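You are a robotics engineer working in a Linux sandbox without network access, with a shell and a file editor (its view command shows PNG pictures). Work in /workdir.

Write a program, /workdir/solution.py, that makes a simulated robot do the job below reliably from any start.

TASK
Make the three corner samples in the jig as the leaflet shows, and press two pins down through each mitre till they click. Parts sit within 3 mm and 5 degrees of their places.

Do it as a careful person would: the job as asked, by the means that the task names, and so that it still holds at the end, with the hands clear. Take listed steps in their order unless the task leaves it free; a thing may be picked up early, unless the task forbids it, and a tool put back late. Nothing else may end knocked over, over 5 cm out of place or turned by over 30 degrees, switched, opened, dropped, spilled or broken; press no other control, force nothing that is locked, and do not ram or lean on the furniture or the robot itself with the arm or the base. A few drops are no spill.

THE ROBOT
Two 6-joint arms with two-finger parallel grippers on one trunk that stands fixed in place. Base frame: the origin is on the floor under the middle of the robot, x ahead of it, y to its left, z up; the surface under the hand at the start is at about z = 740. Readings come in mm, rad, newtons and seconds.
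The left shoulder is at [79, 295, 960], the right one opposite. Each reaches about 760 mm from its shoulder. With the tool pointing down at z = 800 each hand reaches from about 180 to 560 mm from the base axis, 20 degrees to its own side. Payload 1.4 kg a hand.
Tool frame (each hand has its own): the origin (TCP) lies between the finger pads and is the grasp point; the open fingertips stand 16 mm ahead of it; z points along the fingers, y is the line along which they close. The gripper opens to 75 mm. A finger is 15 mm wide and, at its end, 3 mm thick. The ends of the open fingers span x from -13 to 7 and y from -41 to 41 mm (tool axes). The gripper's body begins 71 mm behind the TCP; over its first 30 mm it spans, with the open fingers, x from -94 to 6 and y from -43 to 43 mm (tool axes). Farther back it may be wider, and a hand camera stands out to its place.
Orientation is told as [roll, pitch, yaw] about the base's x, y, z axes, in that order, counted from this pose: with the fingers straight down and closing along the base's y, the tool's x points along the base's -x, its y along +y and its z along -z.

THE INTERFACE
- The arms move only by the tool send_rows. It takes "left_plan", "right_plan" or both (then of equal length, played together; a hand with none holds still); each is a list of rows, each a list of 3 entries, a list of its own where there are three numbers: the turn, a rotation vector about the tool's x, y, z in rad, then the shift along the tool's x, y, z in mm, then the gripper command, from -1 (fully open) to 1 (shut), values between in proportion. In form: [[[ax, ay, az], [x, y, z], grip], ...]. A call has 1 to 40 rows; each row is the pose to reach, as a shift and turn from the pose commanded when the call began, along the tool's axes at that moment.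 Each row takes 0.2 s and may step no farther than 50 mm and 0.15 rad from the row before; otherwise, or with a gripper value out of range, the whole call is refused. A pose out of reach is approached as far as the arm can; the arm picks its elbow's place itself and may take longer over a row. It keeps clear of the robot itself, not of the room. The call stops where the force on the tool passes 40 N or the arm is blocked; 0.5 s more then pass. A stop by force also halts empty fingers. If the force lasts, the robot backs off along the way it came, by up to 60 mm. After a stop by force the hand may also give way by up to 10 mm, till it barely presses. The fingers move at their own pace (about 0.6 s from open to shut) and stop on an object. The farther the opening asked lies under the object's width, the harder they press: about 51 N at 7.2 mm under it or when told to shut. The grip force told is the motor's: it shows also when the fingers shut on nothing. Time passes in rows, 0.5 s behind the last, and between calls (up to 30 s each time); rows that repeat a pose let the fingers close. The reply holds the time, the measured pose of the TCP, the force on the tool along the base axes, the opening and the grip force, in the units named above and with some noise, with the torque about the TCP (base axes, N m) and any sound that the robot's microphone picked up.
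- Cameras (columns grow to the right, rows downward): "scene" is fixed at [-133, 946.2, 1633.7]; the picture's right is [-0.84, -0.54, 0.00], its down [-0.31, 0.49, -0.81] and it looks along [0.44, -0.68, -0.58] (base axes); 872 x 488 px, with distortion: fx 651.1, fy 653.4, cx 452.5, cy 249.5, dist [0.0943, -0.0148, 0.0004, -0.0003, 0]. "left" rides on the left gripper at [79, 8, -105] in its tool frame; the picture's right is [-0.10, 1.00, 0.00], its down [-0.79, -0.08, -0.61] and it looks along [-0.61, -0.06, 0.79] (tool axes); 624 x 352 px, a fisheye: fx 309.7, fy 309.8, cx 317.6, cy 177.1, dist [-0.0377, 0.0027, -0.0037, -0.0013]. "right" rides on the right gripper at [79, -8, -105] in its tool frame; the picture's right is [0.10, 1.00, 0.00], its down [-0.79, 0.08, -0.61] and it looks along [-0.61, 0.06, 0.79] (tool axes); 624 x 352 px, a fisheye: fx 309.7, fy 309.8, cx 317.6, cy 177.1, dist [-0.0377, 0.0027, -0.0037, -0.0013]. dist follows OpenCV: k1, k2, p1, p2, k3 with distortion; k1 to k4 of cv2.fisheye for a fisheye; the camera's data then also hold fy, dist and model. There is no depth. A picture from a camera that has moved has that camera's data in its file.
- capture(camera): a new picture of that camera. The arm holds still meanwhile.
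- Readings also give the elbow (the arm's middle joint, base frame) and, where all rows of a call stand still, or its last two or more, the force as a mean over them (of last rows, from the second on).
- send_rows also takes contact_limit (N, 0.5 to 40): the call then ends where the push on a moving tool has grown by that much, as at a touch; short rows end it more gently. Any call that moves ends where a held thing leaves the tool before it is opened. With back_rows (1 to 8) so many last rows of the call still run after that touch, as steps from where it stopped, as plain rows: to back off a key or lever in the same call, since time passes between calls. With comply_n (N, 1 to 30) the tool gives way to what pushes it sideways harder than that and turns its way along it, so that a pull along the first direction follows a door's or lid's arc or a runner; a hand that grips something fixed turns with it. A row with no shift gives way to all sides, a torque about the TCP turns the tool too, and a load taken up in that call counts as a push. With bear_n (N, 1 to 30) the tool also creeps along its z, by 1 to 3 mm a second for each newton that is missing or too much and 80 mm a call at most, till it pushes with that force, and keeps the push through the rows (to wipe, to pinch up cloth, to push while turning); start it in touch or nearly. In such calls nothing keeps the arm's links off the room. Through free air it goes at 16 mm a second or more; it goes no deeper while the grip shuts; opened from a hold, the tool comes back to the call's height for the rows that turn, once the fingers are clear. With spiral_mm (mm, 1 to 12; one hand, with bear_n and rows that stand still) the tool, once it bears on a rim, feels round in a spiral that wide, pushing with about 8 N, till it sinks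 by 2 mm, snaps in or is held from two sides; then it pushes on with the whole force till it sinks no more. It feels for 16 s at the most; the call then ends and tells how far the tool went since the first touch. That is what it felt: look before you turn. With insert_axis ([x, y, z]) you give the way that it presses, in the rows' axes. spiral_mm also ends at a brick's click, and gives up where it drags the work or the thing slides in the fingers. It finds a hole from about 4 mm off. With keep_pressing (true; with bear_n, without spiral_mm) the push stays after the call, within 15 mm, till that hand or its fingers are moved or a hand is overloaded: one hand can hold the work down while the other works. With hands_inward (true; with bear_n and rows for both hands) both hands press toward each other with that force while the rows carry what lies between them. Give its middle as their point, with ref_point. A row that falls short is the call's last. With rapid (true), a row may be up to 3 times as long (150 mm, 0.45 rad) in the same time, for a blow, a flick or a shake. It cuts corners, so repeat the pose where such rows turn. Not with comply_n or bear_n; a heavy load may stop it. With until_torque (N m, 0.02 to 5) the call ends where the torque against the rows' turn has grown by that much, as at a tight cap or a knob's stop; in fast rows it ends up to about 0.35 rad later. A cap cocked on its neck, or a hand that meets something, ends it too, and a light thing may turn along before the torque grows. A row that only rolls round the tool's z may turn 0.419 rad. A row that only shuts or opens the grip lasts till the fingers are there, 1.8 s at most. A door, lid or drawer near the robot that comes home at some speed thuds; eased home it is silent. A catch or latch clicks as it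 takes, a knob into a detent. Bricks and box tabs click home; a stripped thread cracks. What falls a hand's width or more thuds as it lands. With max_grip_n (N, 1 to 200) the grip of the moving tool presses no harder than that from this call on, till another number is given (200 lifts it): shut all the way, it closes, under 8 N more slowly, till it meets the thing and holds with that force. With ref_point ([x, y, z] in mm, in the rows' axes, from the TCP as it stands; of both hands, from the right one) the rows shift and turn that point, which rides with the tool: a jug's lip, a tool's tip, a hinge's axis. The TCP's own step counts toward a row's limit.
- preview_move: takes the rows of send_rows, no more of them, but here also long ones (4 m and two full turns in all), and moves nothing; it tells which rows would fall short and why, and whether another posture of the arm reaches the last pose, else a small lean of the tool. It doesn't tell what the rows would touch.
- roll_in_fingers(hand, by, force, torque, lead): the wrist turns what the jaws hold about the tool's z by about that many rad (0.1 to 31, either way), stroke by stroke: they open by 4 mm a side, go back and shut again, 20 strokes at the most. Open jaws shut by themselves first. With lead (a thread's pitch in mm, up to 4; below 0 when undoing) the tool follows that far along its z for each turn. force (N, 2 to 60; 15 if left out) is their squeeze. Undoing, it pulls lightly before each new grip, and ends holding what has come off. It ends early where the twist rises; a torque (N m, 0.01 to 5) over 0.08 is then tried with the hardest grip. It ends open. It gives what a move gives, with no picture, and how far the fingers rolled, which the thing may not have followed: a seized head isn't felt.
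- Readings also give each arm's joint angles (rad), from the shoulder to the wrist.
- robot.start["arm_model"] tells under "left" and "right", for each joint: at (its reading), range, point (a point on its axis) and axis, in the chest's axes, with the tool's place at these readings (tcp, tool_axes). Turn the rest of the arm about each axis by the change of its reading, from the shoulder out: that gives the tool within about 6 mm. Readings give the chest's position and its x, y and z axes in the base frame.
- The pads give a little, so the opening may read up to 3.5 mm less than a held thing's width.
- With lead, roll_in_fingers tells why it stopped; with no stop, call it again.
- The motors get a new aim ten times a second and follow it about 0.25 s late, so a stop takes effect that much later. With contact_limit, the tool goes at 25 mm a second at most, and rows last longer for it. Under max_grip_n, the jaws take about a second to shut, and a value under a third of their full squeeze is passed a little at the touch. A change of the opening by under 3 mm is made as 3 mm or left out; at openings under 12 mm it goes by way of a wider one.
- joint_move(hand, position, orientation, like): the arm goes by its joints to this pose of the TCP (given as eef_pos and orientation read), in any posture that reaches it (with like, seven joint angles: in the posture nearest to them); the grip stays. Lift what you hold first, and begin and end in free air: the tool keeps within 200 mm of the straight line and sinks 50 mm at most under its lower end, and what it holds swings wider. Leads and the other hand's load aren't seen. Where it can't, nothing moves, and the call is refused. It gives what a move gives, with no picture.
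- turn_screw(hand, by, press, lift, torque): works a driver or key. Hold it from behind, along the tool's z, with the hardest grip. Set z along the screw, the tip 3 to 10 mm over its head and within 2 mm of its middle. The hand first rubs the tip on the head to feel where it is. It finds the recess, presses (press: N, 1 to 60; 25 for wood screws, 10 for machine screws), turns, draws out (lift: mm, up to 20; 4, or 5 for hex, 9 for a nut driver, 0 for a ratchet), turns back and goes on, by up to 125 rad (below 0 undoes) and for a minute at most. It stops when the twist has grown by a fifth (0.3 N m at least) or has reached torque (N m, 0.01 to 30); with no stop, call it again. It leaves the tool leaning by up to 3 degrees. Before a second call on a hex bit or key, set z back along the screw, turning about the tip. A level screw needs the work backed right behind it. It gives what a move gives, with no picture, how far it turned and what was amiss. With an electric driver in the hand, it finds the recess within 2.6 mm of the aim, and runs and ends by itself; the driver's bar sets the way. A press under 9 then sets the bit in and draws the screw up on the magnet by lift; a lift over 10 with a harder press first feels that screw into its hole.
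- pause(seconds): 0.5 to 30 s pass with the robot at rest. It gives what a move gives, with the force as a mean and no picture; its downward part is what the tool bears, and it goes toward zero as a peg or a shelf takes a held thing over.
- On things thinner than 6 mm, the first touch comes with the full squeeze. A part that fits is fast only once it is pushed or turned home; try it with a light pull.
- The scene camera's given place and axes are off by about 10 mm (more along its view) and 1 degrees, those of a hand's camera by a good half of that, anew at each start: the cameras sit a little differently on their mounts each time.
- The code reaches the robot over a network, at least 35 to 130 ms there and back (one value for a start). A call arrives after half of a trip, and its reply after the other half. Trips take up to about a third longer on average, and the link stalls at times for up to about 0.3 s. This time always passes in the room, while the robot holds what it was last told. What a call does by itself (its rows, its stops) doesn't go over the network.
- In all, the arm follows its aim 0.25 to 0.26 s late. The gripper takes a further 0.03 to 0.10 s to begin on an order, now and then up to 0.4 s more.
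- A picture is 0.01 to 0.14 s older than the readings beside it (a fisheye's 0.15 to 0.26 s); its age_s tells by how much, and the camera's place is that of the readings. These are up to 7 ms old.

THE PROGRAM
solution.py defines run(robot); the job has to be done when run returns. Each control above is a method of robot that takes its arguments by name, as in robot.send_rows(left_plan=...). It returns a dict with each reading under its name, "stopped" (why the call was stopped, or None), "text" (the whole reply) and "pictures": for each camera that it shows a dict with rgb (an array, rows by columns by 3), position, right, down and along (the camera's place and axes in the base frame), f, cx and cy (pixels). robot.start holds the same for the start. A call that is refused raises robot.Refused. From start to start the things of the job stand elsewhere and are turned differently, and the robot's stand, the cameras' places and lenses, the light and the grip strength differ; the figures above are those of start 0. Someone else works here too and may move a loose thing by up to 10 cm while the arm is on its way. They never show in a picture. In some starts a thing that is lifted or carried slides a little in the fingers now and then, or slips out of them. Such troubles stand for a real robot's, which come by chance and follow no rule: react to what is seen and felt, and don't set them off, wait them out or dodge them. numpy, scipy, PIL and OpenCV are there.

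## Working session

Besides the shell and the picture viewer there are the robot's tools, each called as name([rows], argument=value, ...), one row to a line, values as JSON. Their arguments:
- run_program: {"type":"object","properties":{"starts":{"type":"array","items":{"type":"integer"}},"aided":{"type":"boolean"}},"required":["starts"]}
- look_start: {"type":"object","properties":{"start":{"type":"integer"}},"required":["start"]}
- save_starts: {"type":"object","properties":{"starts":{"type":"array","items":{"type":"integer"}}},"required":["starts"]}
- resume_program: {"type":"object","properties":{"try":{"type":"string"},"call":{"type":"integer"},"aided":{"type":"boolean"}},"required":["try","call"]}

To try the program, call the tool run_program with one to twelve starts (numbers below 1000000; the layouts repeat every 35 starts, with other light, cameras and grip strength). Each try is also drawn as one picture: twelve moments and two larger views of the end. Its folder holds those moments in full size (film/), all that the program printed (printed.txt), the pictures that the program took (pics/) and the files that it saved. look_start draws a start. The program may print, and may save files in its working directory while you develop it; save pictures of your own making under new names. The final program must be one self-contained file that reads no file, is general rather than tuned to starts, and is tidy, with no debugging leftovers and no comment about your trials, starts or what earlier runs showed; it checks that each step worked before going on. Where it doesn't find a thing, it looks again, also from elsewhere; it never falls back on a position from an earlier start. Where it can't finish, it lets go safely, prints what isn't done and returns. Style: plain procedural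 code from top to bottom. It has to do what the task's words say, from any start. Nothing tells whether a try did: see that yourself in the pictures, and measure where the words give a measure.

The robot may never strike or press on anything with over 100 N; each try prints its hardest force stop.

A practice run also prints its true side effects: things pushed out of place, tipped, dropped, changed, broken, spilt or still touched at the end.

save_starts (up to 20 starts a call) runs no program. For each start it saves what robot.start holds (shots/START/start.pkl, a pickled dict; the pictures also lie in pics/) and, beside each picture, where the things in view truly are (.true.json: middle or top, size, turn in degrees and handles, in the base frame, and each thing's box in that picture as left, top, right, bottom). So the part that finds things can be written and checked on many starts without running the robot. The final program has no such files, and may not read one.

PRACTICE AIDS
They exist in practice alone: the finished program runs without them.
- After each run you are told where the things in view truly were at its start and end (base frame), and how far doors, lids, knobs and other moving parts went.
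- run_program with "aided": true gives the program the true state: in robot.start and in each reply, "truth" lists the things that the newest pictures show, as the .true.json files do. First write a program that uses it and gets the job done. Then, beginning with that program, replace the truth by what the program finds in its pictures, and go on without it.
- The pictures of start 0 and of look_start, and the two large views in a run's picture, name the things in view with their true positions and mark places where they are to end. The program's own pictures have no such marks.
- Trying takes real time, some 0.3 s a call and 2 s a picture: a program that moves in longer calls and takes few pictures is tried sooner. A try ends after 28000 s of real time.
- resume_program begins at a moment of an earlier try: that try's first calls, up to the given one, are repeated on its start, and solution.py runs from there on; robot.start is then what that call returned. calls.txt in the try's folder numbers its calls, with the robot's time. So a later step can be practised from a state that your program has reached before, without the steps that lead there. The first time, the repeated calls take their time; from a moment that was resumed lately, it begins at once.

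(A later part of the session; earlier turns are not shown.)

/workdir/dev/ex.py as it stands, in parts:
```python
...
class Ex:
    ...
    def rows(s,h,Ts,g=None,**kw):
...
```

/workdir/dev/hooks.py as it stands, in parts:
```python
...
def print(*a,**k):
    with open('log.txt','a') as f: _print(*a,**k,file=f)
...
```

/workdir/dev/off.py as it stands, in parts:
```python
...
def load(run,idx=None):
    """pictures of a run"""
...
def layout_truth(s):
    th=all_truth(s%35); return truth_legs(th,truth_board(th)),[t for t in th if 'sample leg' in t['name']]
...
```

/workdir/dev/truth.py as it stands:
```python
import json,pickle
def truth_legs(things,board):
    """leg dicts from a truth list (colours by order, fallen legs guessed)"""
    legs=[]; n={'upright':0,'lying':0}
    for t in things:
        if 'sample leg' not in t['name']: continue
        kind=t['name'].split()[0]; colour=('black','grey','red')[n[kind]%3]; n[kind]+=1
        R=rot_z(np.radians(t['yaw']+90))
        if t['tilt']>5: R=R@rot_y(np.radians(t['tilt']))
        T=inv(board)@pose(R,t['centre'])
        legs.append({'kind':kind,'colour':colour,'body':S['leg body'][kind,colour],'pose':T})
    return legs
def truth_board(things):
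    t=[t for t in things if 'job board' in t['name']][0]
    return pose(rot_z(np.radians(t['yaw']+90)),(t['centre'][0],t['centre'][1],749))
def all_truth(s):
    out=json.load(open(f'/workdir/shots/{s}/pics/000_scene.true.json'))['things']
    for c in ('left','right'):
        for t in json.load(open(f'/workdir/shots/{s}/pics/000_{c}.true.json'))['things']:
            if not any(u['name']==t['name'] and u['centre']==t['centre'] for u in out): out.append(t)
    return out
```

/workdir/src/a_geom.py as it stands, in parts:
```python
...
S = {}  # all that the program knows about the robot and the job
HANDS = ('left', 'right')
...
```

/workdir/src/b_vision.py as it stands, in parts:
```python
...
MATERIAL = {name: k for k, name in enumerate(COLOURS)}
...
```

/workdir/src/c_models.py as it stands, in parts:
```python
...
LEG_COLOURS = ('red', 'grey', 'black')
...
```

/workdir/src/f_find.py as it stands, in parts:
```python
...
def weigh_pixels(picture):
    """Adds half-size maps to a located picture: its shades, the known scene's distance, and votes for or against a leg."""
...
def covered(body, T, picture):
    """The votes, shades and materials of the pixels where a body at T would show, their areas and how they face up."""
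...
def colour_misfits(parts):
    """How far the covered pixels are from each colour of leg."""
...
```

View /workdir/tmp/o.png

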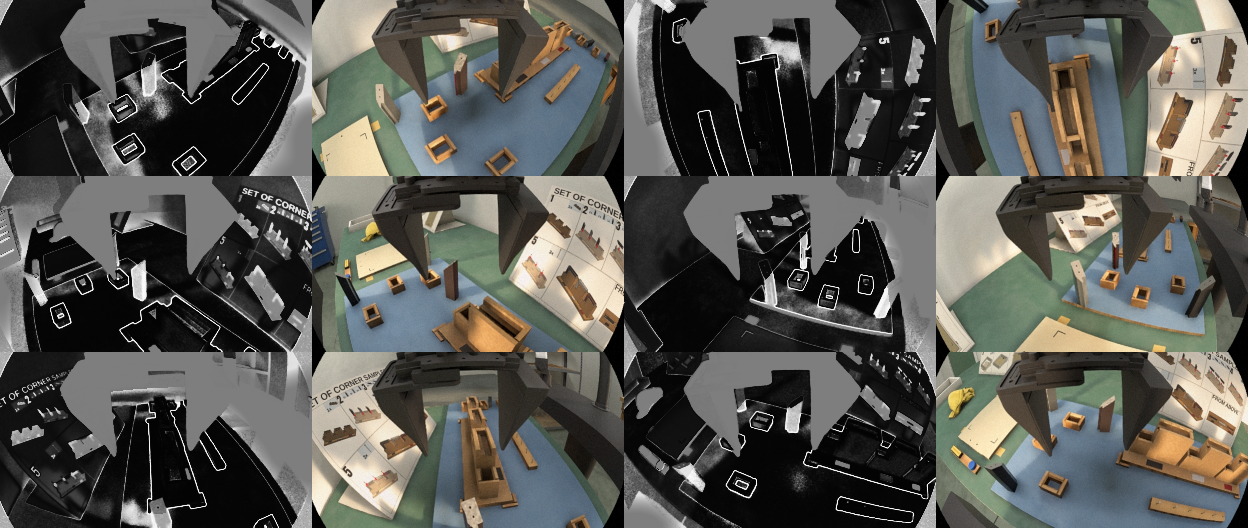

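```bash
cd /workdir; cat > t95.py <<'EOF'
exec(open('dev/off.py').read())
seen=set(); rows=[]
runs=[os.path.basename(r) for r in sorted(glob.glob('runs/0[23][0-9]_start*'))]
uniq=[]
for run in runs[::-1]:
    s=int(run.split('start')[1])
    if s in seen or not os.path.exists('runs/'+run+'/c014.pkl'): continue
    d=pickle.load(open('runs/'+run+'/c012.pkl','rb'))
    if d['holds'] or any(T is not None for _,_,T in d['legs']): continue
    seen.add(s); uniq.append((s,run))
for s,run in uniq[int(sys.argv[1])::2]:
    pics=load(run,range(3,15)); pics=[p for p in pics if not p['d']['holds'] and all(T is None for _,_,T in p['d']['legs'])]
    for h in HANDS: S[h]={'holds':None}
    for p in pics: weigh_pixels(p)
    legs,th=layout_truth(s)
    for l,t in zip(legs,th):
        if t['tilt']: continue
        parts=[covered(l['body'],l['pose'],p) for p in pics]; shown=np.array([np.sqrt(len(q['area'])*q['area'].sum()) for q in parts])
        parts=[parts[k] for k in np.argsort(-shown)[:5] if shown[k]>=0.25*shown.max()]
        rows.append((s,l['kind'],l['colour'],[{k:v for k,v in q.items()} for q in parts]))
pickle.dump(rows,open('tmp/col%s.pkl'%sys.argv[1],'wb')); print(len(rows))
EOF
(timeout 550 python t95.py 0 & timeout 550 python t95.py 1; wait)
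```

```text
145
153
```

```bash
cd /workdir; cat > t96.py <<'EOF'
exec(open('dev/off.py').read())
rows=pickle.load(open('tmp/col0.pkl','rb'))+pickle.load(open('tmp/col1.pkl','rb'))
F=[]
for s,kind,colour,parts in rows:
    sides=np.vstack([np.c_[p['shades'],p['facing']][(p['material']!=MATERIAL['cut'])&(p['votes']>-0.3)] for p in parts])
    m=colour_misfits(parts); L=sides[:,0]-0.55*np.maximum(sides[:,3],0)
    F.append((s,kind[0],colour,np.percentile(L,(20,50,80)),np.percentile(sides[:,1],(20,50,80)),np.percentile(sides[:,2],(50,)),np.percentile(sides[:,1]+0.8*sides[:,2],(50,65,80)).mean(),m[colour],min(v for k,v in m.items() if k!=colour),np.mean([p['votes']@p['area'] for p in parts])/2000))
for c in LEG_COLOURS:
    A=np.array([np.r_[f[3],f[4],f[5],f[6:]] for f in F if f[2]==c]); print(c,len(A)); print(np.percentile(A,(0,3,50,97,100),axis=0))
for f in F:
    if f[7]>0.6 or f[8]<1.5 or f[9]<0.2: print(*[np.round(v,2) if not isinstance(v,(str,int)) else v for v in f])
EOF
python t96.py
```

```text
Traceback (most recent call last):
  File "/workdir/t96.py", line 7, in <module>
    F.append((s,kind[0],colour,np.percentile(L,(20,50,80)),np.percentile(sides[:,1],(20,50,80)),np.percentile(sides[:,2],(50,)),np.percentile(sides[:,1]+0.8*sides[:,2],(50,65,80)).mean(),m[colour],min(v for k,v in m.items() if k!=colour),np.mean([p['votes']@p['area'] for p in parts])/2000))
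                               ~~~~~~~~~~~~~^^^^^^^^^^^^^^
IndexError: index -1 is out of bounds for axis 0 with size 0
```

```bash
cd /workdir; sed -i 's/^    m=colour_misfits(parts)/    if len(sides)<50: print("few",s,kind,colour); continue\n    m=colour_misfits(parts)/' t96.py; python t96.py
```

```text
few 143 lying black
few 143 lying grey
few 157 lying black
few 157 lying grey
few 157 lying red
red 97
[[-1.77 -1.58 -1.44  0.14  0.26  0.3  -0.32  0.14  0.    1.58  0.19]
 [-1.7  -1.53 -1.31  0.19  0.27  0.33 -0.19  0.18  0.    1.81  0.25]
 [-1.49 -1.28 -1.03  0.28  0.49  0.69 -0.13  0.51  0.    6.67  0.56]
 [-1.3  -1.08 -0.74  0.46  0.67  1.02 -0.    0.77  0.42 10.52  0.88]
 [-0.71 -0.56 -0.35  0.61  1.11  1.31  0.02  1.12  1.79 16.92  0.97]]
grey 100
[[-1.23 -0.89 -0.6   0.04  0.07  0.11 -0.3  -0.    0.    1.25 -0.1 ]
 [-1.16 -0.79 -0.53  0.06  0.1   0.13 -0.18  0.01  0.    1.65  0.13]
 [-0.7  -0.5  -0.34  0.1   0.14  0.16 -0.13  0.05  0.    2.79  0.42]
 [-0.39 -0.27 -0.02  0.15  0.17  0.22 -0.07  0.07  0.46  3.64  0.79]
 [-0.22 -0.09  0.08  0.2   0.24  0.27 -0.06  0.08  1.07  4.04  0.82]]
black 96
[[-1.88 -1.65 -1.47 -0.03  0.05  0.12 -0.2  -0.01  0.    1.34  0.21]
 [-1.85 -1.6  -1.43 -0.01  0.06  0.15 -0.19  0.    0.    1.6   0.27]
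 [-1.6  -1.4  -1.11  0.09  0.17  0.19 -0.15  0.06  0.    2.29  0.54]
 [-1.41 -1.1  -0.72  0.16  0.19  0.23 -0.06  0.08  0.4   2.95  0.94]
 [-1.2  -0.97 -0.59  0.17  0.21  0.27 -0.04  0.09  1.12  3.1   0.98]]
87 u grey [-0.63 -0.5  -0.37] [0.08 0.12 0.16] [-0.08] 0.07 0.0 2.78 0.2
5 u black [-1.2  -0.97 -0.59] [0.13 0.21 0.27] [-0.18] 0.09 1.12 1.34 0.64
5 u red [-0.71 -0.6  -0.35] [0.61 1.11 1.31] [-0.15] 1.12 1.68 16.92 0.26
102 u grey [-0.22 -0.09  0.07] [0.2  0.24 0.27] [-0.3] 0.01 1.07 3.55 -0.1
102 u red [-0.74 -0.56 -0.43] [0.33 0.43 0.45] [-0.32] 0.18 1.79 4.16 0.31
28 u grey [-0.87 -0.52 -0.41] [0.04 0.07 0.13] [-0.06] 0.04 0.0 2.73 0.08
23 u red [-1.66 -1.4  -1.21] [0.28 0.52 0.77] [-0.21] 0.55 0.0 7.62 0.19
143 u grey [-0.89 -0.48 -0.29] [0.07 0.12 0.17] [-0.11] 0.06 0.0 2.87 0.19
83 u grey [-1.05 -0.84 -0.45] [0.12 0.16 0.19] [-0.17] 0.04 0.57 1.43 0.52
75 u grey [-0.94 -0.64 -0.4 ] [0.08 0.12 0.14] [-0.16] 0.01 0.0 2.25 0.16
59 u black [-1.22 -1.03 -0.85] [0.1  0.16 0.18] [-0.16] 0.04 0.66 1.34 0.39
59 u grey [-0.71 -0.37 -0.31] [0.07 0.09 0.13] [-0.07] 0.04 0.0 3.33 0.16
186 u grey [-0.27 -0.19 -0.14] [0.08 0.11 0.14] [-0.1] 0.04 0.0 4.04 0.13
179 u grey [-1.06 -0.89 -0.43] [0.09 0.15 0.17] [-0.15] 0.04 0.75 1.25 0.4
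168 u grey [-0.83 -0.54 -0.38] [0.04 0.07 0.11] [-0.06] 0.04 0.0 2.64 0.04
110 u grey [-0.82 -0.49 -0.41] [0.07 0.11 0.14] [-0.13] 0.01 0.0 2.82 0.19
97 u black [-1.2  -1.06 -0.73] [0.07 0.12 0.19] [-0.17] 0.02 0.57 1.43 0.49
```

```bash
cd /workdir; ls; wc -l src/*.py; cat src/a_geom.py src/c_models.py
```

```text
L
build.py
cz.py
dev
exp
k0.py
k1.py
k2.py
k3.py
lst.py
mont.py
mp.py
ov.py
oz.py
pics
pl.py
pz.py
runs
shots
solution.py
src
src_bak24
src_bak25
src_bak31
src_bak33
src_bak34
start0
t1.py
t10.py
t11.py
t12.py
t13.py
t2.py
t20.py
t21.py
t22.py
t23.py
t24.py
t25.py
t26.py
t27.py
t28.py
t29.py
t3.py
t30.py
t31.py
t32.py
t4.py
t40.py
t41.py
t42.py
t5.py
t50.py
t51.py
t52.py
t53.py
t54.py
t55.py
t56.py
t57.py
t58.py
t59.py
t6.py
t60.py
t61.py
t62.py
t63.py
t64.py
t65.py
t66.py
t67.py
t68.py
t69.py
t7.py
t70.py
t71.py
t72.py
t73.py
t74.py
t75.py
t76.py
t77.py
t78.py
t79.py
t8.py
t80.py
t81.py
t82.py
t83.py
t84.py
t85.py
t86.py
t87.py
t88.py
t89.py
t9.py
t90.py
t91.py
t92.py
t93.py
t94.py
t95.py
t96.py
tg.py
tmp
tr.py
up.py
v
zz.py
   166 src/a_geom.py
   209 src/b_vision.py
   105 src/c_models.py
   363 src/d_arm.py
   356 src/e_plan.py
   290 src/f_find.py
   247 src/g_legs.py
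   307 src/h_pins.py
    32 src/i_run.py
  2075 total
"""Makes three mitred corner samples in the pinning jig and pins them.

Lengths are in mm. The world frame is the job board's: its origin is the middle of the board's top, x points away
from the robot and y to the robot's left. Every picture of a hand's camera is matched against a solid model of the
board, which tells where the hand truly is; legs and pins are measured in the same pictures.
"""
import cv2
import numpy as np
from scipy.ndimage import correlate, gaussian_filter, map_coordinates, median_filter
from scipy.spatial import ConvexHull
from scipy.spatial.transform import Rotation

S = {}  # all that the program knows about the robot and the job
HANDS = ('left', 'right')
SIDE = {'left': 1.0, 'right': -1.0}
OTHER = {'left': 'right', 'right': 'left'}
EYE = np.eye(4)
UP = np.array([0.0, 0.0, 1.0])


# ---------------------------------------------------------------- poses

def rot_x(a):
    c, s = np.cos(a), np.sin(a)
    return np.array([[1, 0, 0], [0, c, -s], [0, s, c]])


def rot_y(a):
    c, s = np.cos(a), np.sin(a)
    return np.array([[c, 0, s], [0, 1, 0], [-s, 0, c]])


def rot_z(a):
    c, s = np.cos(a), np.sin(a)
    return np.array([[c, -s, 0], [s, c, 0], [0, 0, 1]])


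def rot_vec(w):
    return cv2.Rodrigues(np.array(w, float))[0]


def vec_of(R):
    return Rotation.from_matrix(R).as_rotvec()


def pose(R, p=(0, 0, 0)):
    T = np.eye(4)
    T[:3, :3], T[:3, 3] = R, p
    return T


def shift(p):
    return pose(np.eye(3), p)


def inv(T):
    return pose(T[:3, :3].T, -T[:3, :3].T @ T[:3, 3])


def apply(T, P):
    return np.asarray(P, float) @ T[:3, :3].T + T[:3, 3]


def twist(x):
    return pose(rot_vec(x[3:]), x[:3])


def untwist(T):
    return np.r_[T[:3, 3], vec_of(T[:3, :3])]


def nudged(T, x):
    """T shifted by x[:3] and turned about its own origin by x[3:], both in the outer axes."""
    return pose(rot_vec(x[3:]) @ T[:3, :3], T[:3, 3] + x[:3])


def offset(T, base):
    """The x with nudged(base, x) == T."""
    return np.r_[T[:3, 3] - base[:3, 3], vec_of(T[:3, :3] @ base[:3, :3].T)]


def turned_about(point, w):
    R = rot_vec(w)
    return pose(R, point - R @ point)


def norm(v):
    return np.linalg.norm(v, axis=-1)


def unit(v):
    v = np.asarray(v, float)
    return v / (norm(v)[..., None] + 1e-12)


def grid(*axes):
    return np.stack(np.meshgrid(*axes, indexing='ij'), -1).reshape(-1, len(axes))


def firmness(*spread):
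    return np.diag(1 / np.array(spread, float) ** 2)


# ---------------------------------------------------------------- the arms' geometry

DOWN = np.diag([-1.0, 1.0, -1.0])
JOINT_LOW = np.array([-2.583, -1.536, 0.40, -1.536, 0.035, -2.059])
JOINT_HIGH = np.array([3.019, 2.059, 3.054, 1.536, 3.107, 2.059])
TCP_FROM_WRIST = np.array([44, 0, 166.3])


def tool_pose(p, yaw=0.0, pitch=0.0):
    """Fingers down, leant away from the robot by pitch and then turned about the vertical by yaw."""
    return pose(rot_z(yaw) @ rot_y(-pitch) @ DOWN, p)


def chain(hand, q):
    """The tool's pose in the base frame, and a point on each joint's axis with that axis."""
    s = -SIDE[hand]
    A = rot_z(s * q[0])
    foot = np.array([60, -s * 300, 960.0])
    shoulder = foot + A @ [20, 0, 0]
    elbow = shoulder + A @ rot_y(q[1]) @ [0, 0, 264]
    cuff = elbow + A @ rot_y(q[1] + q[2] - np.pi / 2) @ [245, 0, 60]
    D = A @ rot_y(q[1] + q[2] + q[3] - np.pi)
    wrist = cuff + D @ [0, 0, -74]
    F = D @ rot_x(-s * (q[4] - np.pi / 2))
    R = F @ rot_z(-s * q[5]) @ DOWN
    axes = np.array([s * A[:, 2], A[:, 1], A[:, 1], A[:, 1], -s * D[:, 0], -s * F[:, 2]])
    return pose(R, wrist + R @ TCP_FROM_WRIST), np.array([foot, shoulder, elbow, cuff, wrist, wrist]), axes


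def forward(hand, q):
    return chain(hand, q)[0]


def inverse(hand, T):
    """Joint angles for tool poses in the base frame. Where the arm is too short, the elbow's is out of range."""
    s, M, fore = -SIDE[hand], T[..., :3, :3] @ DOWN, np.hypot(245, 60)
    x, y, z = np.moveaxis(T[..., :3, 3] - T[..., :3, :3] @ TCP_FROM_WRIST - [60, -s * 300, 960], -1, 0)
    heading = np.arctan2(y, x)
    aside = np.cos(heading)[..., None] * M[..., 1, :] - np.sin(heading)[..., None] * M[..., 0, :]
    lean = np.arctan2(np.cos(heading) * M[..., 0, 2] + np.sin(heading) * M[..., 1, 2], M[..., 2, 2])
    x, z = np.hypot(x, y) + 74 * np.sin(lean) - 20, z + 74 * np.cos(lean)
    r = np.clip(np.hypot(x, z), 20, 263.999 + fore)
    q1 = np.arctan2(x, z) - np.arccos((r * r + 264 ** 2 - fore ** 2) / (2 * r * 264))
    q2 = np.arccos((r * r - 264 ** 2 - fore ** 2) / (2 * 264 * fore)) + np.arctan2(60, 245)
    return np.stack([s * heading, q1, q2, lean + np.pi - q1 - q2, np.pi / 2 + s * np.arcsin(aside[..., 2] * 0.999999),
                     -s * np.arctan2(aside[..., 0], aside[..., 1])], -1)


def joint_margins(q):
    return np.minimum(q - JOINT_LOW, JOINT_HIGH - q)


def jacobian(hand, q, point=(0, 0, 0)):
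    """How a point of the tool moves, and the tool turns, with each joint (base axes)."""
    T, points, axes = chain(hand, q)
    return np.vstack([np.cross(axes, apply(T, point) - points).T, axes.T])


def gravity_torques(hand, q):
    T, points, axes = chain(hand, q)
    centres = np.array([points[1:3].mean(0), points[2:4].mean(0), points[3], points[4], apply(T, [-40, 0, -100])])
    weights = np.outer([1.4, 1.0, 0.45, 0.4, 0.65], -9.81e-3 * UP)
    return np.array([axes[j] @ np.cross(centres - points[j], weights)[max(j - 1, 0):].sum(0) for j in range(6)])


# ---------------------------------------------------------------- the things of the job

LEG_COLOURS = ('red', 'grey', 'black')
STATION_Y = {'red': -125.0, 'grey': 0.0, 'black': 125.0}
BEADS = {'red': 'gold', 'grey': 'grey', 'black': 'silver'}
LEG_AXES = {'upright': [0, 1, 2], 'lying': [0, 2, 1]}  # the axes along its thickness, its width and its length
JIG_X = 60.4
POCKET_RIM, CHANNEL_RIM, SAMPLE_TOP = 56.4, 98.7, 111.5
HOLES_Y = (43.0, 34.0)  # along a lying leg, from its middle
PIN_PLACES = [np.array([-60.0, 100.0 - 40 * k, 25.0]) for k in range(6)]  # the tops of their heads
PIN_LENGTH = 25.0


def wall(axis, a0, a1, inner, outer, z0, z1):
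    """A wall along an axis, with a lead-in on its inner side."""
    lead = inner + 2.1 * np.sign(outer - inner)
    return prism(axis, a0, a1, [(inner, z0), (outer, z0), (outer, z1), (lead, z1), (inner, z1 - 2.3)])


def board_body():
    wood = [box(-71.8, -47.6, -112.2, 112.2, 0, 11.6)]
    for x, inward in ((6.1, 1), (114.4, -1)):
        for s in (1, -1):
            wood += [box(x, x + 30.3 * inward, 204.2 * s, 198.9 * s, 0, 5.7),
                     box(x, x + 5.3 * inward, 198.9 * s, 173.9 * s, 0, 5.7)]
    for x, y in ((-90, 300), (-5, 370), (80, 335)):
        for s in (1, -1):
            wood += [wall(0, x - 17.4, x + 17.4, y + 15.1 * s, y + 23.1 * s, 0, 21.8),
                     wall(1, y - 15.1, y + 15.1, x + 9.4 * s, x + 17.4 * s, 0, 21.8),
                     wall(1, -368.2, -290.5, x + 0.4 + 9.4 * s, x + 0.4 + 17.4 * s, 0, 24.7)]
        wood += [wall(0, x - 9, x + 9.8, -360.2, -368.2, 0, 24.7), box(x - 9, x + 9.8, -360.2, -290.5, 0, 7.1),
                 box(x + 2.3, x + 9.8, -360.2, -290.5, 7.1, 13.4)]
    flat = [(box(-164.5, 164.5, -429.6, 429.6, -9, 0), 'blue'), (box(-215, 420, -440, 440, -40, -9), 'green')]
    return make_body(flat + [(corners, 'wood') for corners in wood])


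def jig_body():
    x, half, outer = JIG_X, 9.43, 17.4
    wood, patches = [box(15.5, 104.7, -194.9, 194.9, 0, 11.4)], []
    for colour, y in STATION_Y.items():
        wood += [wall(0, x - outer, x + outer, y + 50.3, y + 58.2, 11.4, POCKET_RIM),
                 box(x - outer, x + outer, y - 57.9, y + 19.7, 11.4, 81.4),
                 box(x + 1.95, x + half, y - 50, y + 19.7, 81.4, 87.3),
                 wall(0, x - half, x + half, y - 50, y - 57.9, 81.4, CHANNEL_RIM)]
        for s in (1, -1):
            wood += [wall(1, y + 19.7, y + 50.3, x + half * s, x + outer * s, 11.4, POCKET_RIM),
                     wall(1, y - 57.9, y + 19.7, x + half * s, x + outer * s, 81.4, CHANNEL_RIM)]
        patches.append((box(20.5, 36.5, y - 25, y + 15, 11.4, 11.7), 'black' if colour == 'black' else colour + ' patch'))
    return make_body([(corners, 'wood') for corners in wood] + patches)


def leg_body(kind, colour):
    """A leg about its middle, with the axes that it has in the jig."""
    order = LEG_AXES[kind]
    profile = ([(0, 0), (23.8, 0), (23.8, 15.4), (20.7, 17.7), (0, 17.7)],
               [(23.8, 8), (29.8, 8), (29.8, 11), (23.8, 15.4)])  # (from the outer face, from the back)
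    body = make_body([(np.array([(9 - v, 15 - u, a) for u, v in part for a in (-50, 50 - u)])[:, order], colour)
                      for part in profile], step=2.5)
    back, outer, end = np.moveaxis(body['planes'][:, :, order], -1, 0)
    if colour == 'red':
        body['material'][(back > 0.9) | (outer < -0.9)] = MATERIAL['brown']
    body['material'][0, (back[0] < -0.7) & (outer[0] < -0.4)] = MATERIAL[BEADS[colour]]
    body['material'][np.abs(end) > 0.5] = MATERIAL['cut']
    return body


def seat(leg):
    """Where a leg belongs."""
    y = STATION_Y[leg['colour']]
    middle = (JIG_X, y + 35, SAMPLE_TOP - 50) if leg['kind'] == 'upright' else (JIG_X, y, SAMPLE_TOP - 15)
    return S['jig'] @ shift(middle)


def finger_body(side):
    # Each section: z, the near and the far edge's x, the pad's y at those edges, and the back's y.
    sections = [(16, 6.5, -5.9, 0, 0, 2.8), (-10.7, 6.4, -28.5, 0, 0.7, 7.6), (-40.7, 6.5, -56.3, 1.4, 2.8, 20),
                (-53, 6.8, -80, 2, 3.6, 23.2)]
    rings = [np.array([(near, a, z), (near, back, z), (far, b, z), (far, b + 0.7 * (back - a), z)]) * [1, side, 1]
             for z, near, far, a, b, back in sections]
    return dict(make_body([(np.vstack(pair), 'hand') for pair in zip(rings, rings[1:])], step=2.5), **{'outline only': True})


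def build_models():
    S['board body'], S['jig body'] = board_body(), jig_body()
    S['leg body'] = {(kind, colour): leg_body(kind, colour) for kind in ('upright', 'lying') for colour in LEG_COLOURS}
    S['finger body'] = {side: finger_body(side) for side in (1, -1)}
    S['root body'] = {side: make_body([(box(-94, 9, 2 * side, 25 * side, -75, -53.01), 'hand')], 8) for side in (1, -1)}
    S['palm body'] = make_body([(box(-96, 14, -50, 50, -100, -66), 'hand')], 8)
    S['pin body'] = make_body([(box(-2, 2, -2, 2, -PIN_LENGTH, 0), 'hand')])
    S['housing body'] = make_body([(box(*sides), 'hand') for sides in (
        (-99, 14, -52, 52, -104, -53), (-81, -7, -37, 37, -205, -104), (14, 65, -16, 16, -122, -94),
        (61, 105, -26, 26, -134, -88))], 12)
    S['shelf body'] = make_body([(box(-200, 150, -420, 420, 600, 905), 'hand')], 12)
    S['room body'] = make_body([(box(-215, 700, -900, 900, -60, -9), 'green'), (box(-215, 0, 495, 680, -9, 25), 'green'),
                                (prism(1, -220, 220, [(225, -9), (430, -9), (430, 256), (350, 256)]), 'wood')], 12)
    S['unseen body'] = make_body([(box(-215, 260, -470, 520, -9, 100), 'green')])
    S['grasps'] = {kind: leg_grasps(kind) for kind in LEG_AXES}


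def hand_items(T, gap):
    """The fingers, their roots and the palm of a tool at T."""
    return [(S[part][side], T @ shift((0, side * gap / 2, 0))) for part in ('finger body', 'root body')
            for side in (1, -1)] + [(S['palm body'], T)]
```

```bash
cd /workdir; cat src/d_arm.py
```

```text
# ---------------------------------------------------------------- where the hands truly are

ERROR_SPREAD = np.r_[0.05, [0.03] * 5, 30, 30, 10, [0.015] * 2, 0.002, 0.002, 0.02, 0.02, [3] * 3, [0.01] * 3, [0.008] * 6,
                     0.001, 0.0005, 0.0003, 0.0005, 0.0005, 0.0005]
LOCAL_SPREAD = np.array([0.6, 0.6, 0.6, 0.002, 0.002, 0.002])
PICTURE_SPREAD = np.array([0.2, 0.2, 0.2, 0.0007, 0.0007, 0.0007])


def error_terms(hand, q, play):
    """How joint offsets, the stand, sag, the tool's seat, gearing and play each would displace the tool."""
    T, points, _ = chain(hand, q)
    J, R, zero = jacobian(hand, q), T[:3, :3], np.zeros((3, 3))
    stand = np.block([[np.eye(3), np.cross(np.eye(3), T[:3, 3] - points[0]).T], [zero, np.eye(3)]])
    return np.hstack([J, stand[:, :5], (J * gravity_torques(hand, q))[:, 1:5], np.block([[R, zero], [zero, R]]),
                      J * (q - [0, 0.5, 1.5, 1, 1.57, 0]), J * play]) * ERROR_SPREAD


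def error_links(arm, q, terms):
    """Covariance between the error at q and the errors seen so far."""
    near = np.exp(-0.5 * (norm(arm['seen q'] - q) / 0.4) ** 2)
    return terms @ arm['seen terms'].T + np.kron(near, np.diag(LOCAL_SPREAD ** 2))


def learn_error(hand, T, noise):
    """Takes in that the tool was seen at T with this covariance (base axes)."""
    arm = S[hand]
    arm['seen'].append((arm['q'], error_terms(hand, arm['q'], arm['play']), offset(S['board'] @ T, forward(hand, arm['q'])), noise))
    if len(arm['seen']) > 60:
        apart = norm(arm['seen q'][:, None] - arm['seen q']) + np.tril(np.full((60, 60), np.inf))
        del arm['seen'][apart[:-8].min(1).argmin()]
    arm['seen q'], arm['seen terms'] = np.array([s[0] for s in arm['seen']]), np.vstack([s[1] for s in arm['seen']])
    K = np.vstack([error_links(arm, q, terms) for q, terms, _, _ in arm['seen']])
    for k, seen in enumerate(arm['seen']):
        K[6 * k:6 * k + 6, 6 * k:6 * k + 6] += seen[3] + np.diag(PICTURE_SPREAD ** 2)
    arm['seen inverse'] = np.linalg.inv(K)
    arm['seen weights'] = arm['seen inverse'] @ np.concatenate([s[2] for s in arm['seen']])
    arm['stand'] = shift(-(arm['seen weights'] @ arm['seen terms'] * ERROR_SPREAD)[6:9]) @ S['board']


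def error_at(hand, q, play=0.0):
    arm = S[hand]
    return error_links(arm, q, error_terms(hand, q, play)) @ arm['seen weights'] if arm['seen'] else np.zeros(6)


def error_doubt(hand):
    """Covariance of the tool's present true pose (base axes)."""
    arm = S[hand]
    terms = error_terms(hand, arm['q'], arm['play'])
    doubt = terms @ terms.T + np.diag(LOCAL_SPREAD ** 2 + PICTURE_SPREAD ** 2)
    if arm['seen']:
        links = error_links(arm, arm['q'], terms)
        doubt -= links @ arm['seen inverse'] @ links.T
    return doubt


def tool_at(hand, q, play=0.0):
    return inv(S['board']) @ nudged(forward(hand, q), error_at(hand, q, play))


def tool_now(hand):
    return tool_at(hand, S[hand]['q'], S[hand]['play'])


def joints_toward(hand, T):
    """The joint readings at which the tool truly is at T, be they in range or not."""
    goal = S['board'] @ T
    q = inverse(hand, goal)
    for _ in range(3 if q[2] < 0.9 else 2):
        q = inverse(hand, nudged(goal, -error_at(hand, q)))
    return q


def joints_for(hand, T):
    q = joints_toward(hand, T)
    return q if joint_margins(q).min() > 0.03 else None


def world_items():
    items = [(S['board body'], EYE), (S['jig body'], S['jig'])]
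    return items + [(leg['body'], leg['pose']) for leg in S['legs'] if leg['pose'] is not None]


def carried_items(hand, T):
    arm = S[hand]
    return hand_items(T, arm['gap']) + ([(arm['holds']['body'], T @ arm['grasp'])] if arm['holds'] else [])


def seen_from(camera, items):
    view = inv(camera)
    return [(body, view @ T) for body, T in items]


def blueness(picture):
    """About 1 where the picture has the board's colour, about -1 elsewhere."""
    logs = np.log(picture['soft'] + 10)
    blue = logs[..., 2] - logs[..., 1]
    return np.clip((blue - np.percentile(blue[logs.mean(2) > 4], 93) + 0.14) / 0.06, -1, 1).astype(np.float32)


def align_roughly(picture, camera, own, span):
    """Turns the camera till the board's blue lies where the picture is blue."""
    uv = grid(np.arange(6, 620, 7.0), np.arange(4, 350, 7.0))
    rays = pixel_rays(picture, uv)
    free = in_frame(picture, uv) & (cast(own, rays)[1] < 0)
    rays, seen = rays[free], sample(blueness(picture), uv[free])
    rows, columns = np.arange(-60, 410, 4.0), np.arange(-60, 690, 4.0)
    wide = pixel_rays(picture, grid(rows, columns)[:, ::-1])
    for reach, n in ((span, 11), (span / 4, 7)):
        due = cast(seen_from(camera, world_items()), wide)[2] == MATERIAL['blue']
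        due = cv2.GaussianBlur(2 * due.reshape(len(rows), -1).astype(np.float32) - 1, (0, 0), 0.8)
        turns = grid(*[np.linspace(-reach, reach, n)] * 3)
        scores = [(sample(due, (project(picture, rays @ rot_vec(w).T) + 60) / 4) * seen).mean() - 0.3 * w @ w for w in turns]
        camera = camera @ pose(rot_vec(turns[np.argmax(scores)]))
    return camera


def listen(reply):
    S['clicked'] |= 'snap' in reply['text']
    return reply


def capture(camera):
    return prepared(listen(S['robot'].capture(camera=camera))['pictures'][camera])


def locate(hand, picture, strained=False):
    """Finds the camera's true pose from the board and the jig, and learns the error of an unstrained arm from it."""
    arm = S[hand]
    mount, expected = arm['mount'], tool_now(hand)
    picture['own'] = own = seen_from(mount, carried_items(hand, EYE))
    axes = np.kron(np.eye(2), (S['board'] @ expected)[:3, :3])
    doubt = axes.T @ error_doubt(hand) @ axes + np.diag([2, 2, 2, 0.004, 0.004, 0.004]) ** 2 * strained
    blur = np.sqrt(np.trace(doubt[:3, :3]) / 200 ** 2 + np.trace(doubt[3:, 3:])) * picture['f']
    world = world_items()

    def views(T):
        return [(picture, seen_from(T @ mount, world) + own, (0, 1))]

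    best = None
    for span in (0, 0.11) if blur < 10 else (0.11, 0.2):
        if span:
            start = align_roughly(picture, expected @ mount, own, span) @ inv(mount)
            fit = refine(start, views, firmness(15, 15, 15, 0.05, 0.05, 0.05), (20, 10, 6, 3))
        else:
            fit = refine(expected, views, np.linalg.inv(9 * doubt), (10, 5, 3) if blur > 2.5 else (5, 3))
        if best is None or fit['score'] > best['score'] + 0.05:
            best = fit
        if best['score'] > 0.42 or best['due'] < 25:
            break
    picture['located'] = best['score'] > 0.36 and best['due'] > 25
    if picture['located'] and not strained:
        learn_error(hand, best['pose'], axes @ np.linalg.inv(best['gained'] / 8 + firmness(50, 50, 50, 0.2, 0.2, 0.2)) @ axes.T)
    picture['fit'], picture['hand'] = best, hand
    picture['tool'] = best['pose'] if picture['located'] else expected
    picture['pose'] = picture['tool'] @ mount
    return picture


def look(hand, strained=False):
    return locate(hand, capture(hand), strained)


def find_mount(hand, picture):
    """How the camera truly sits on its gripper, from the fingers' outlines in its picture."""
    def views(mount):
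        return [(picture, seen_from(mount, hand_items(EYE, S[hand]['gap'])), (0, 1))]

    told, fits = inv(forward(hand, S[hand]['q'])) @ picture['told'], []
    for step in sorted(grid([0, -6, 6], [0, -5, 5], [0, -6, 6]).tolist(), key=np.linalg.norm):
        fits.append(refine(shift(step) @ told, views, firmness(3.5, 3.5, 6.5, 0.006, 0.006, 0.006), (30, 16, 8, 4, 3)))
        if fits[-1]['score'] > 0.44:
            break
    return max(fits, key=lambda fit: fit['score'])['pose']


def find_board(pictures):
    """The board's pose in the base frame, roughly, from where the hands' cameras see its blue and its wood."""
    spots, seen = [], []
    for hand, picture in pictures.items():
        uv = grid(np.arange(6, 620, 9.0), np.arange(4, 350, 9.0))
        rays = pixel_rays(picture, uv)
        down = rays @ picture['told'][:3, :3].T
        use = in_frame(picture, uv) & (down[:, 2] < -0.35)
        use &= cast(seen_from(S[hand]['mount'], hand_items(EYE, S[hand]['gap'])), rays)[1] < 0
        eye = picture['told'][:3, 3]
        spots.append((eye + down[use] * (755 - eye[2]) / down[use, 2:])[:, :2])
        logs = np.log(sample(picture['soft'], uv[use]) + 10)
        seen.append(np.c_[sample(blueness(picture), uv[use]), np.clip((logs[:, 0] - logs[:, 2] - 0.3) / 0.15, 0, 1)])
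    spots, seen = np.vstack(spots), np.vstack(seen)
    cells = grid(np.arange(-500, 501, 5.0), np.arange(-700, 701, 5.0), [3.0])
    wood = np.any([((cells > low) & (cells < high)).all(1) for body in (S['board body'], S['jig body'])
                   for low, high in zip(body['low'], body['high'])], 0)
    blue = (np.abs(cells[:, :2]) < [165, 430]).all(1) & ~wood
    behind_jig = (np.abs(cells[:, :2] - [160, 0]) < [60, 230]).all(1)
    due = np.c_[np.where(blue, 1, -1), np.where(wood, 3, -3 * blue)] * ~behind_jig[:, None]
    due = cv2.GaussianBlur(due.reshape(201, 281, 2).astype(np.float32), (0, 0), 1.5)
    best = np.array([480.0, 0.0, 0.0])
    for reach, counts in (((220, 360, 0.3), (23, 31, 7)), ((24, 30, 0.06), (7, 7, 7))):
        tries = best + grid(*[np.linspace(-r, r, n) for r, n in zip(reach, counts)])
        scores = [(sample(due, (((spots - (x, y)) @ rot_z(yaw)[:2, :2] + (500, 700)) / 5)[:, ::-1]) * seen).sum()
                  for x, y, yaw in tries]
        best = tries[np.argmax(scores)]
    return pose(rot_z(best[2]), (best[0], best[1], 749))


# ---------------------------------------------------------------- moving the arms

STIFFNESS = np.array([80.0, 80.0, 80.0, 11.0, 11.0, 11.0])  # N m per rad
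PLAY = np.array([33, 7, 1, 5, 13, 5]) * 1e-4  # a motor turns this far to either side before its link follows
LEAST_SLIP = np.array([0.002, 0.005, 0.005, 0.005, 0.004, 0.004])
SLIP_SPREAD = np.array([0.0014, 0.003, 0.004, 0.0035, 0.0022, 0.0023])


def friction_lead(hand, ways, q=None):
    """How far each joint's aim has to lead for the joint to slide one way (1 or -1), or to rest at ease (0)."""
    load = abs(gravity_torques(hand, S[hand]['q'] if q is None else q)[1])
    return np.array([0, -2, -2, 0, 0, 0]) * 1e-3 + ways * np.array([8, 5.5 + 1.1 * load, 8, 10.3, 11, 7.2]) * 1e-3


def take_readings(reply):
    S['reply'] = listen(reply)
    for hand in HANDS:
        arm = S[hand]
        T = pose(Rotation.from_euler('xyz', reply[hand + '_orientation']).as_matrix() @ DOWN, reply[hand + '_eef_pos'])
        q = np.delete(reply[hand + '_joint angles'], 2)
        scale = np.array([1 / 0.08] * 3 + [1 / 0.0004] * 3)  # the pose is told more finely than the joints are
        A = np.vstack([jacobian(hand, q) * scale[:, None], np.eye(6) / 0.0005])
        q = q + np.linalg.lstsq(A, np.r_[offset(T, forward(hand, q)) * scale, np.zeros(6)], rcond=None)[0]
        arm['q'] = np.clip(arm.get('q', q), q - PLAY, q + PLAY)
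        arm['play'] = (q - arm['q']) / PLAY
        arm['gap'], arm['squeeze'] = reply[hand + '_finger_gap'], reply[hand + '_finger_force']
        arm['force'] = np.array(reply.get(hand + '_mean force') or reply[hand + '_ft_force'])
        arm.setdefault('aim', arm['q'])


def rows_for(hand, aims):
    back, grip = inv(forward(hand, S[hand]['aim'])), 1 - S[hand]['opening'] / 37.5
    steps = [untwist(back @ forward(hand, q)) for q in aims]
    return [[step[3:].tolist(), step[:3].tolist(), grip] for step in steps]


def send(hand, aims, **options):
    """Sends joint aims, one a row where they lie near enough together. Tells whether all of them ran."""
    aims = np.clip(aims, JOINT_LOW - [0, 0, 0.1, 0, 0, 0], JOINT_HIGH)
    aims = [q for a, b in zip([S[hand]['aim'], *aims], aims) for q in between(hand, a, b, 45, 0.14)]
    for k in range(0, len(aims), 40):
        part = aims[k:k + 40]
        reply = S['robot'].send_rows(**{hand + '_plan': rows_for(hand, part)}, **options)
        S[hand]['aim'] = part[-1]
        take_readings(reply)
        if reply['stopped'] or 'short' in reply['text'] or 'out of reach' in reply['text']:
            note('  STOP', hand, reply['stopped'], extra(), tool_now(hand)[:3, 3])
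            S[hand].update(aim=S[hand]['q'], stopped=True)
            return False
    return True


def between(hand, a, b, step, turn=0.11):
    """Evenly spaced joint angles after a, up to b."""
    probes = [forward(hand, q) for q in np.linspace(a, b, 5)]
    moves = np.array([offset(y, x) for x, y in zip(probes, probes[1:])])
    n = int(np.ceil(4 * max(norm(moves[:, :3]).max() / step, norm(moves[:, 3:]).max() / turn, 1e-6)))
    return list(np.linspace(a, b, n + 1)[1:])


def follow(hand, path, extra=0.0):
    """Runs through joint angles, with each joint's aim leading by its friction's lag, and comes to rest."""
    arm = S[hand]
    lead, last, aims = friction_lead(hand, 0), arm['q'], []
    for q in path:
        moving = np.abs(q - last) > 0.0015
        lead = np.where(moving, friction_lead(hand, np.sign(q - last), q), lead)
        last = np.where(moving, q, last)
        aims.append(last + lead + extra)
    return send(hand, aims + aims[-1:])


def jump(hand, q):
    """Goes to joint angles by the robot's own joint move."""
    T = forward(hand, q)
    try:
        reply = S['robot'].joint_move(hand=hand, position=T[:3, 3].tolist(), like=np.insert(q, 2, 0).tolist(),
                                      orientation=Rotation.from_matrix(T[:3, :3] @ DOWN).as_euler('xyz').tolist())
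    except S['robot'].Refused:
        note('  REFUSED', sys.exc_info()[1])
        send(hand, [q])
        return
    take_readings(reply)
    note('  STOP jump', hand, reply['stopped']) if reply['stopped'] else None
    S[hand].update(aim=S[hand]['q'] if reply['stopped'] else q, stopped=bool(reply['stopped']))


def ease(hand):
    """Takes the strain off all joints."""
    send(hand, [S[hand]['q'] + friction_lead(hand, 0)])


def rest(hand):
    """Eases an arm in free air. Rows only add to the last aim, so their errors add up; a joint move sets the aim anew."""
    jump(hand, S[hand]['q'] + friction_lead(hand, 0))


def set_gap(hand, opening, **options):
    S[hand]['opening'] = opening
    return send(hand, [S[hand]['aim']] * 4, **options)


def line(hand, goal, step=10.0):
    """Joint angles along the straight way from the tool's present pose to the goal; None if part is out of reach."""
    start = tool_now(hand)
    way = offset(goal, start)
    n = int(np.ceil(max(norm(way[:3]) / step, norm(way[3:]) / 0.06, 1e-6)))
    path = [joints_for(hand, nudged(start, way * k / n)) for k in range(1, n + 1)]
    return None if any(q is None for q in path) else path


def board_jacobian(hand, point):
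    return np.kron(np.eye(2), S['board'][:3, :3].T) @ jacobian(hand, S[hand]['q'], point)


def settle(hand, goal, point, within, tries, slope=UP):
    """Brings a point of the tool to where it is with the tool at goal, within (across the slope, in height, in turn).

    The joints stick and slip, so each try moves only those that promise most and leaves the others at ease.
    """
    arm, urge, metric = S[hand], np.zeros(6), np.eye(6)
    metric[:2, 2] = -slope[:2]
    metric /= np.repeat(within, (2, 1, 3))[:, None]
    choices = grid(*[(False, True)] * 6)[1:]
    for _ in range(tries):
        miss = metric @ offset(goal @ shift(point), tool_now(hand) @ shift(point))
        if max(norm(miss[:2]), abs(miss[2]), norm(miss[3:])) < 1:
            break
        J = metric @ board_jacobian(hand, point)
        steps = np.linalg.solve((J.T @ J) * choices[:, None] * choices[..., None] + np.eye(6), ((J.T @ miss) * choices)[..., None])[..., 0]
        steps = np.sign(steps) * np.maximum(np.abs(steps), LEAST_SLIP) * choices
        step = steps[np.argmin(norm(miss - steps @ J.T) ** 2 + choices @ (norm(J.T) * SLIP_SPREAD) ** 2)]
        before = arm['q']
        urge = np.where(urge * step > 0, urge, 0)
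        send(hand, [before + step + friction_lead(hand, np.sign(step)) + urge])
        urge = np.where((arm['q'] - before) * step < 0.35 * step ** 2, urge + np.sign(step) * 0.6 * LEAST_SLIP, 0)


def begin(robot):
    S.clear()
    S.update(robot=robot, jig=EYE, pins=list(PIN_PLACES), seeking=True, pinned=[], clicked=False)
    build_models()
    S['legs'] = [{'kind': kind, 'colour': colour, 'body': S['leg body'][kind, colour], 'pose': None, 'seated': False,
                  'last seen': None} for kind in LEG_AXES for colour in LEG_COLOURS]
    S['holes'] = {(colour, k): np.array([JIG_X, STATION_Y[colour] + y, SAMPLE_TOP])
                  for k, y in enumerate(HOLES_Y) for colour in LEG_COLOURS}
    for hand in HANDS:
        S[hand] = {'seen': [], 'holds': None, 'opening': 75.0, 'stopped': False}
    take_readings(robot.start)
    pictures = {hand: prepared(robot.start['pictures'][hand]) for hand in HANDS}
    for hand, picture in pictures.items():
        S[hand]['mount'], S[hand]['lens'] = find_mount(hand, picture), picture
        S[hand]['open view'] = open_view(hand)
    S['board'] = find_board(pictures)
    for hand, picture in pictures.items():
        locate(hand, picture)
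```

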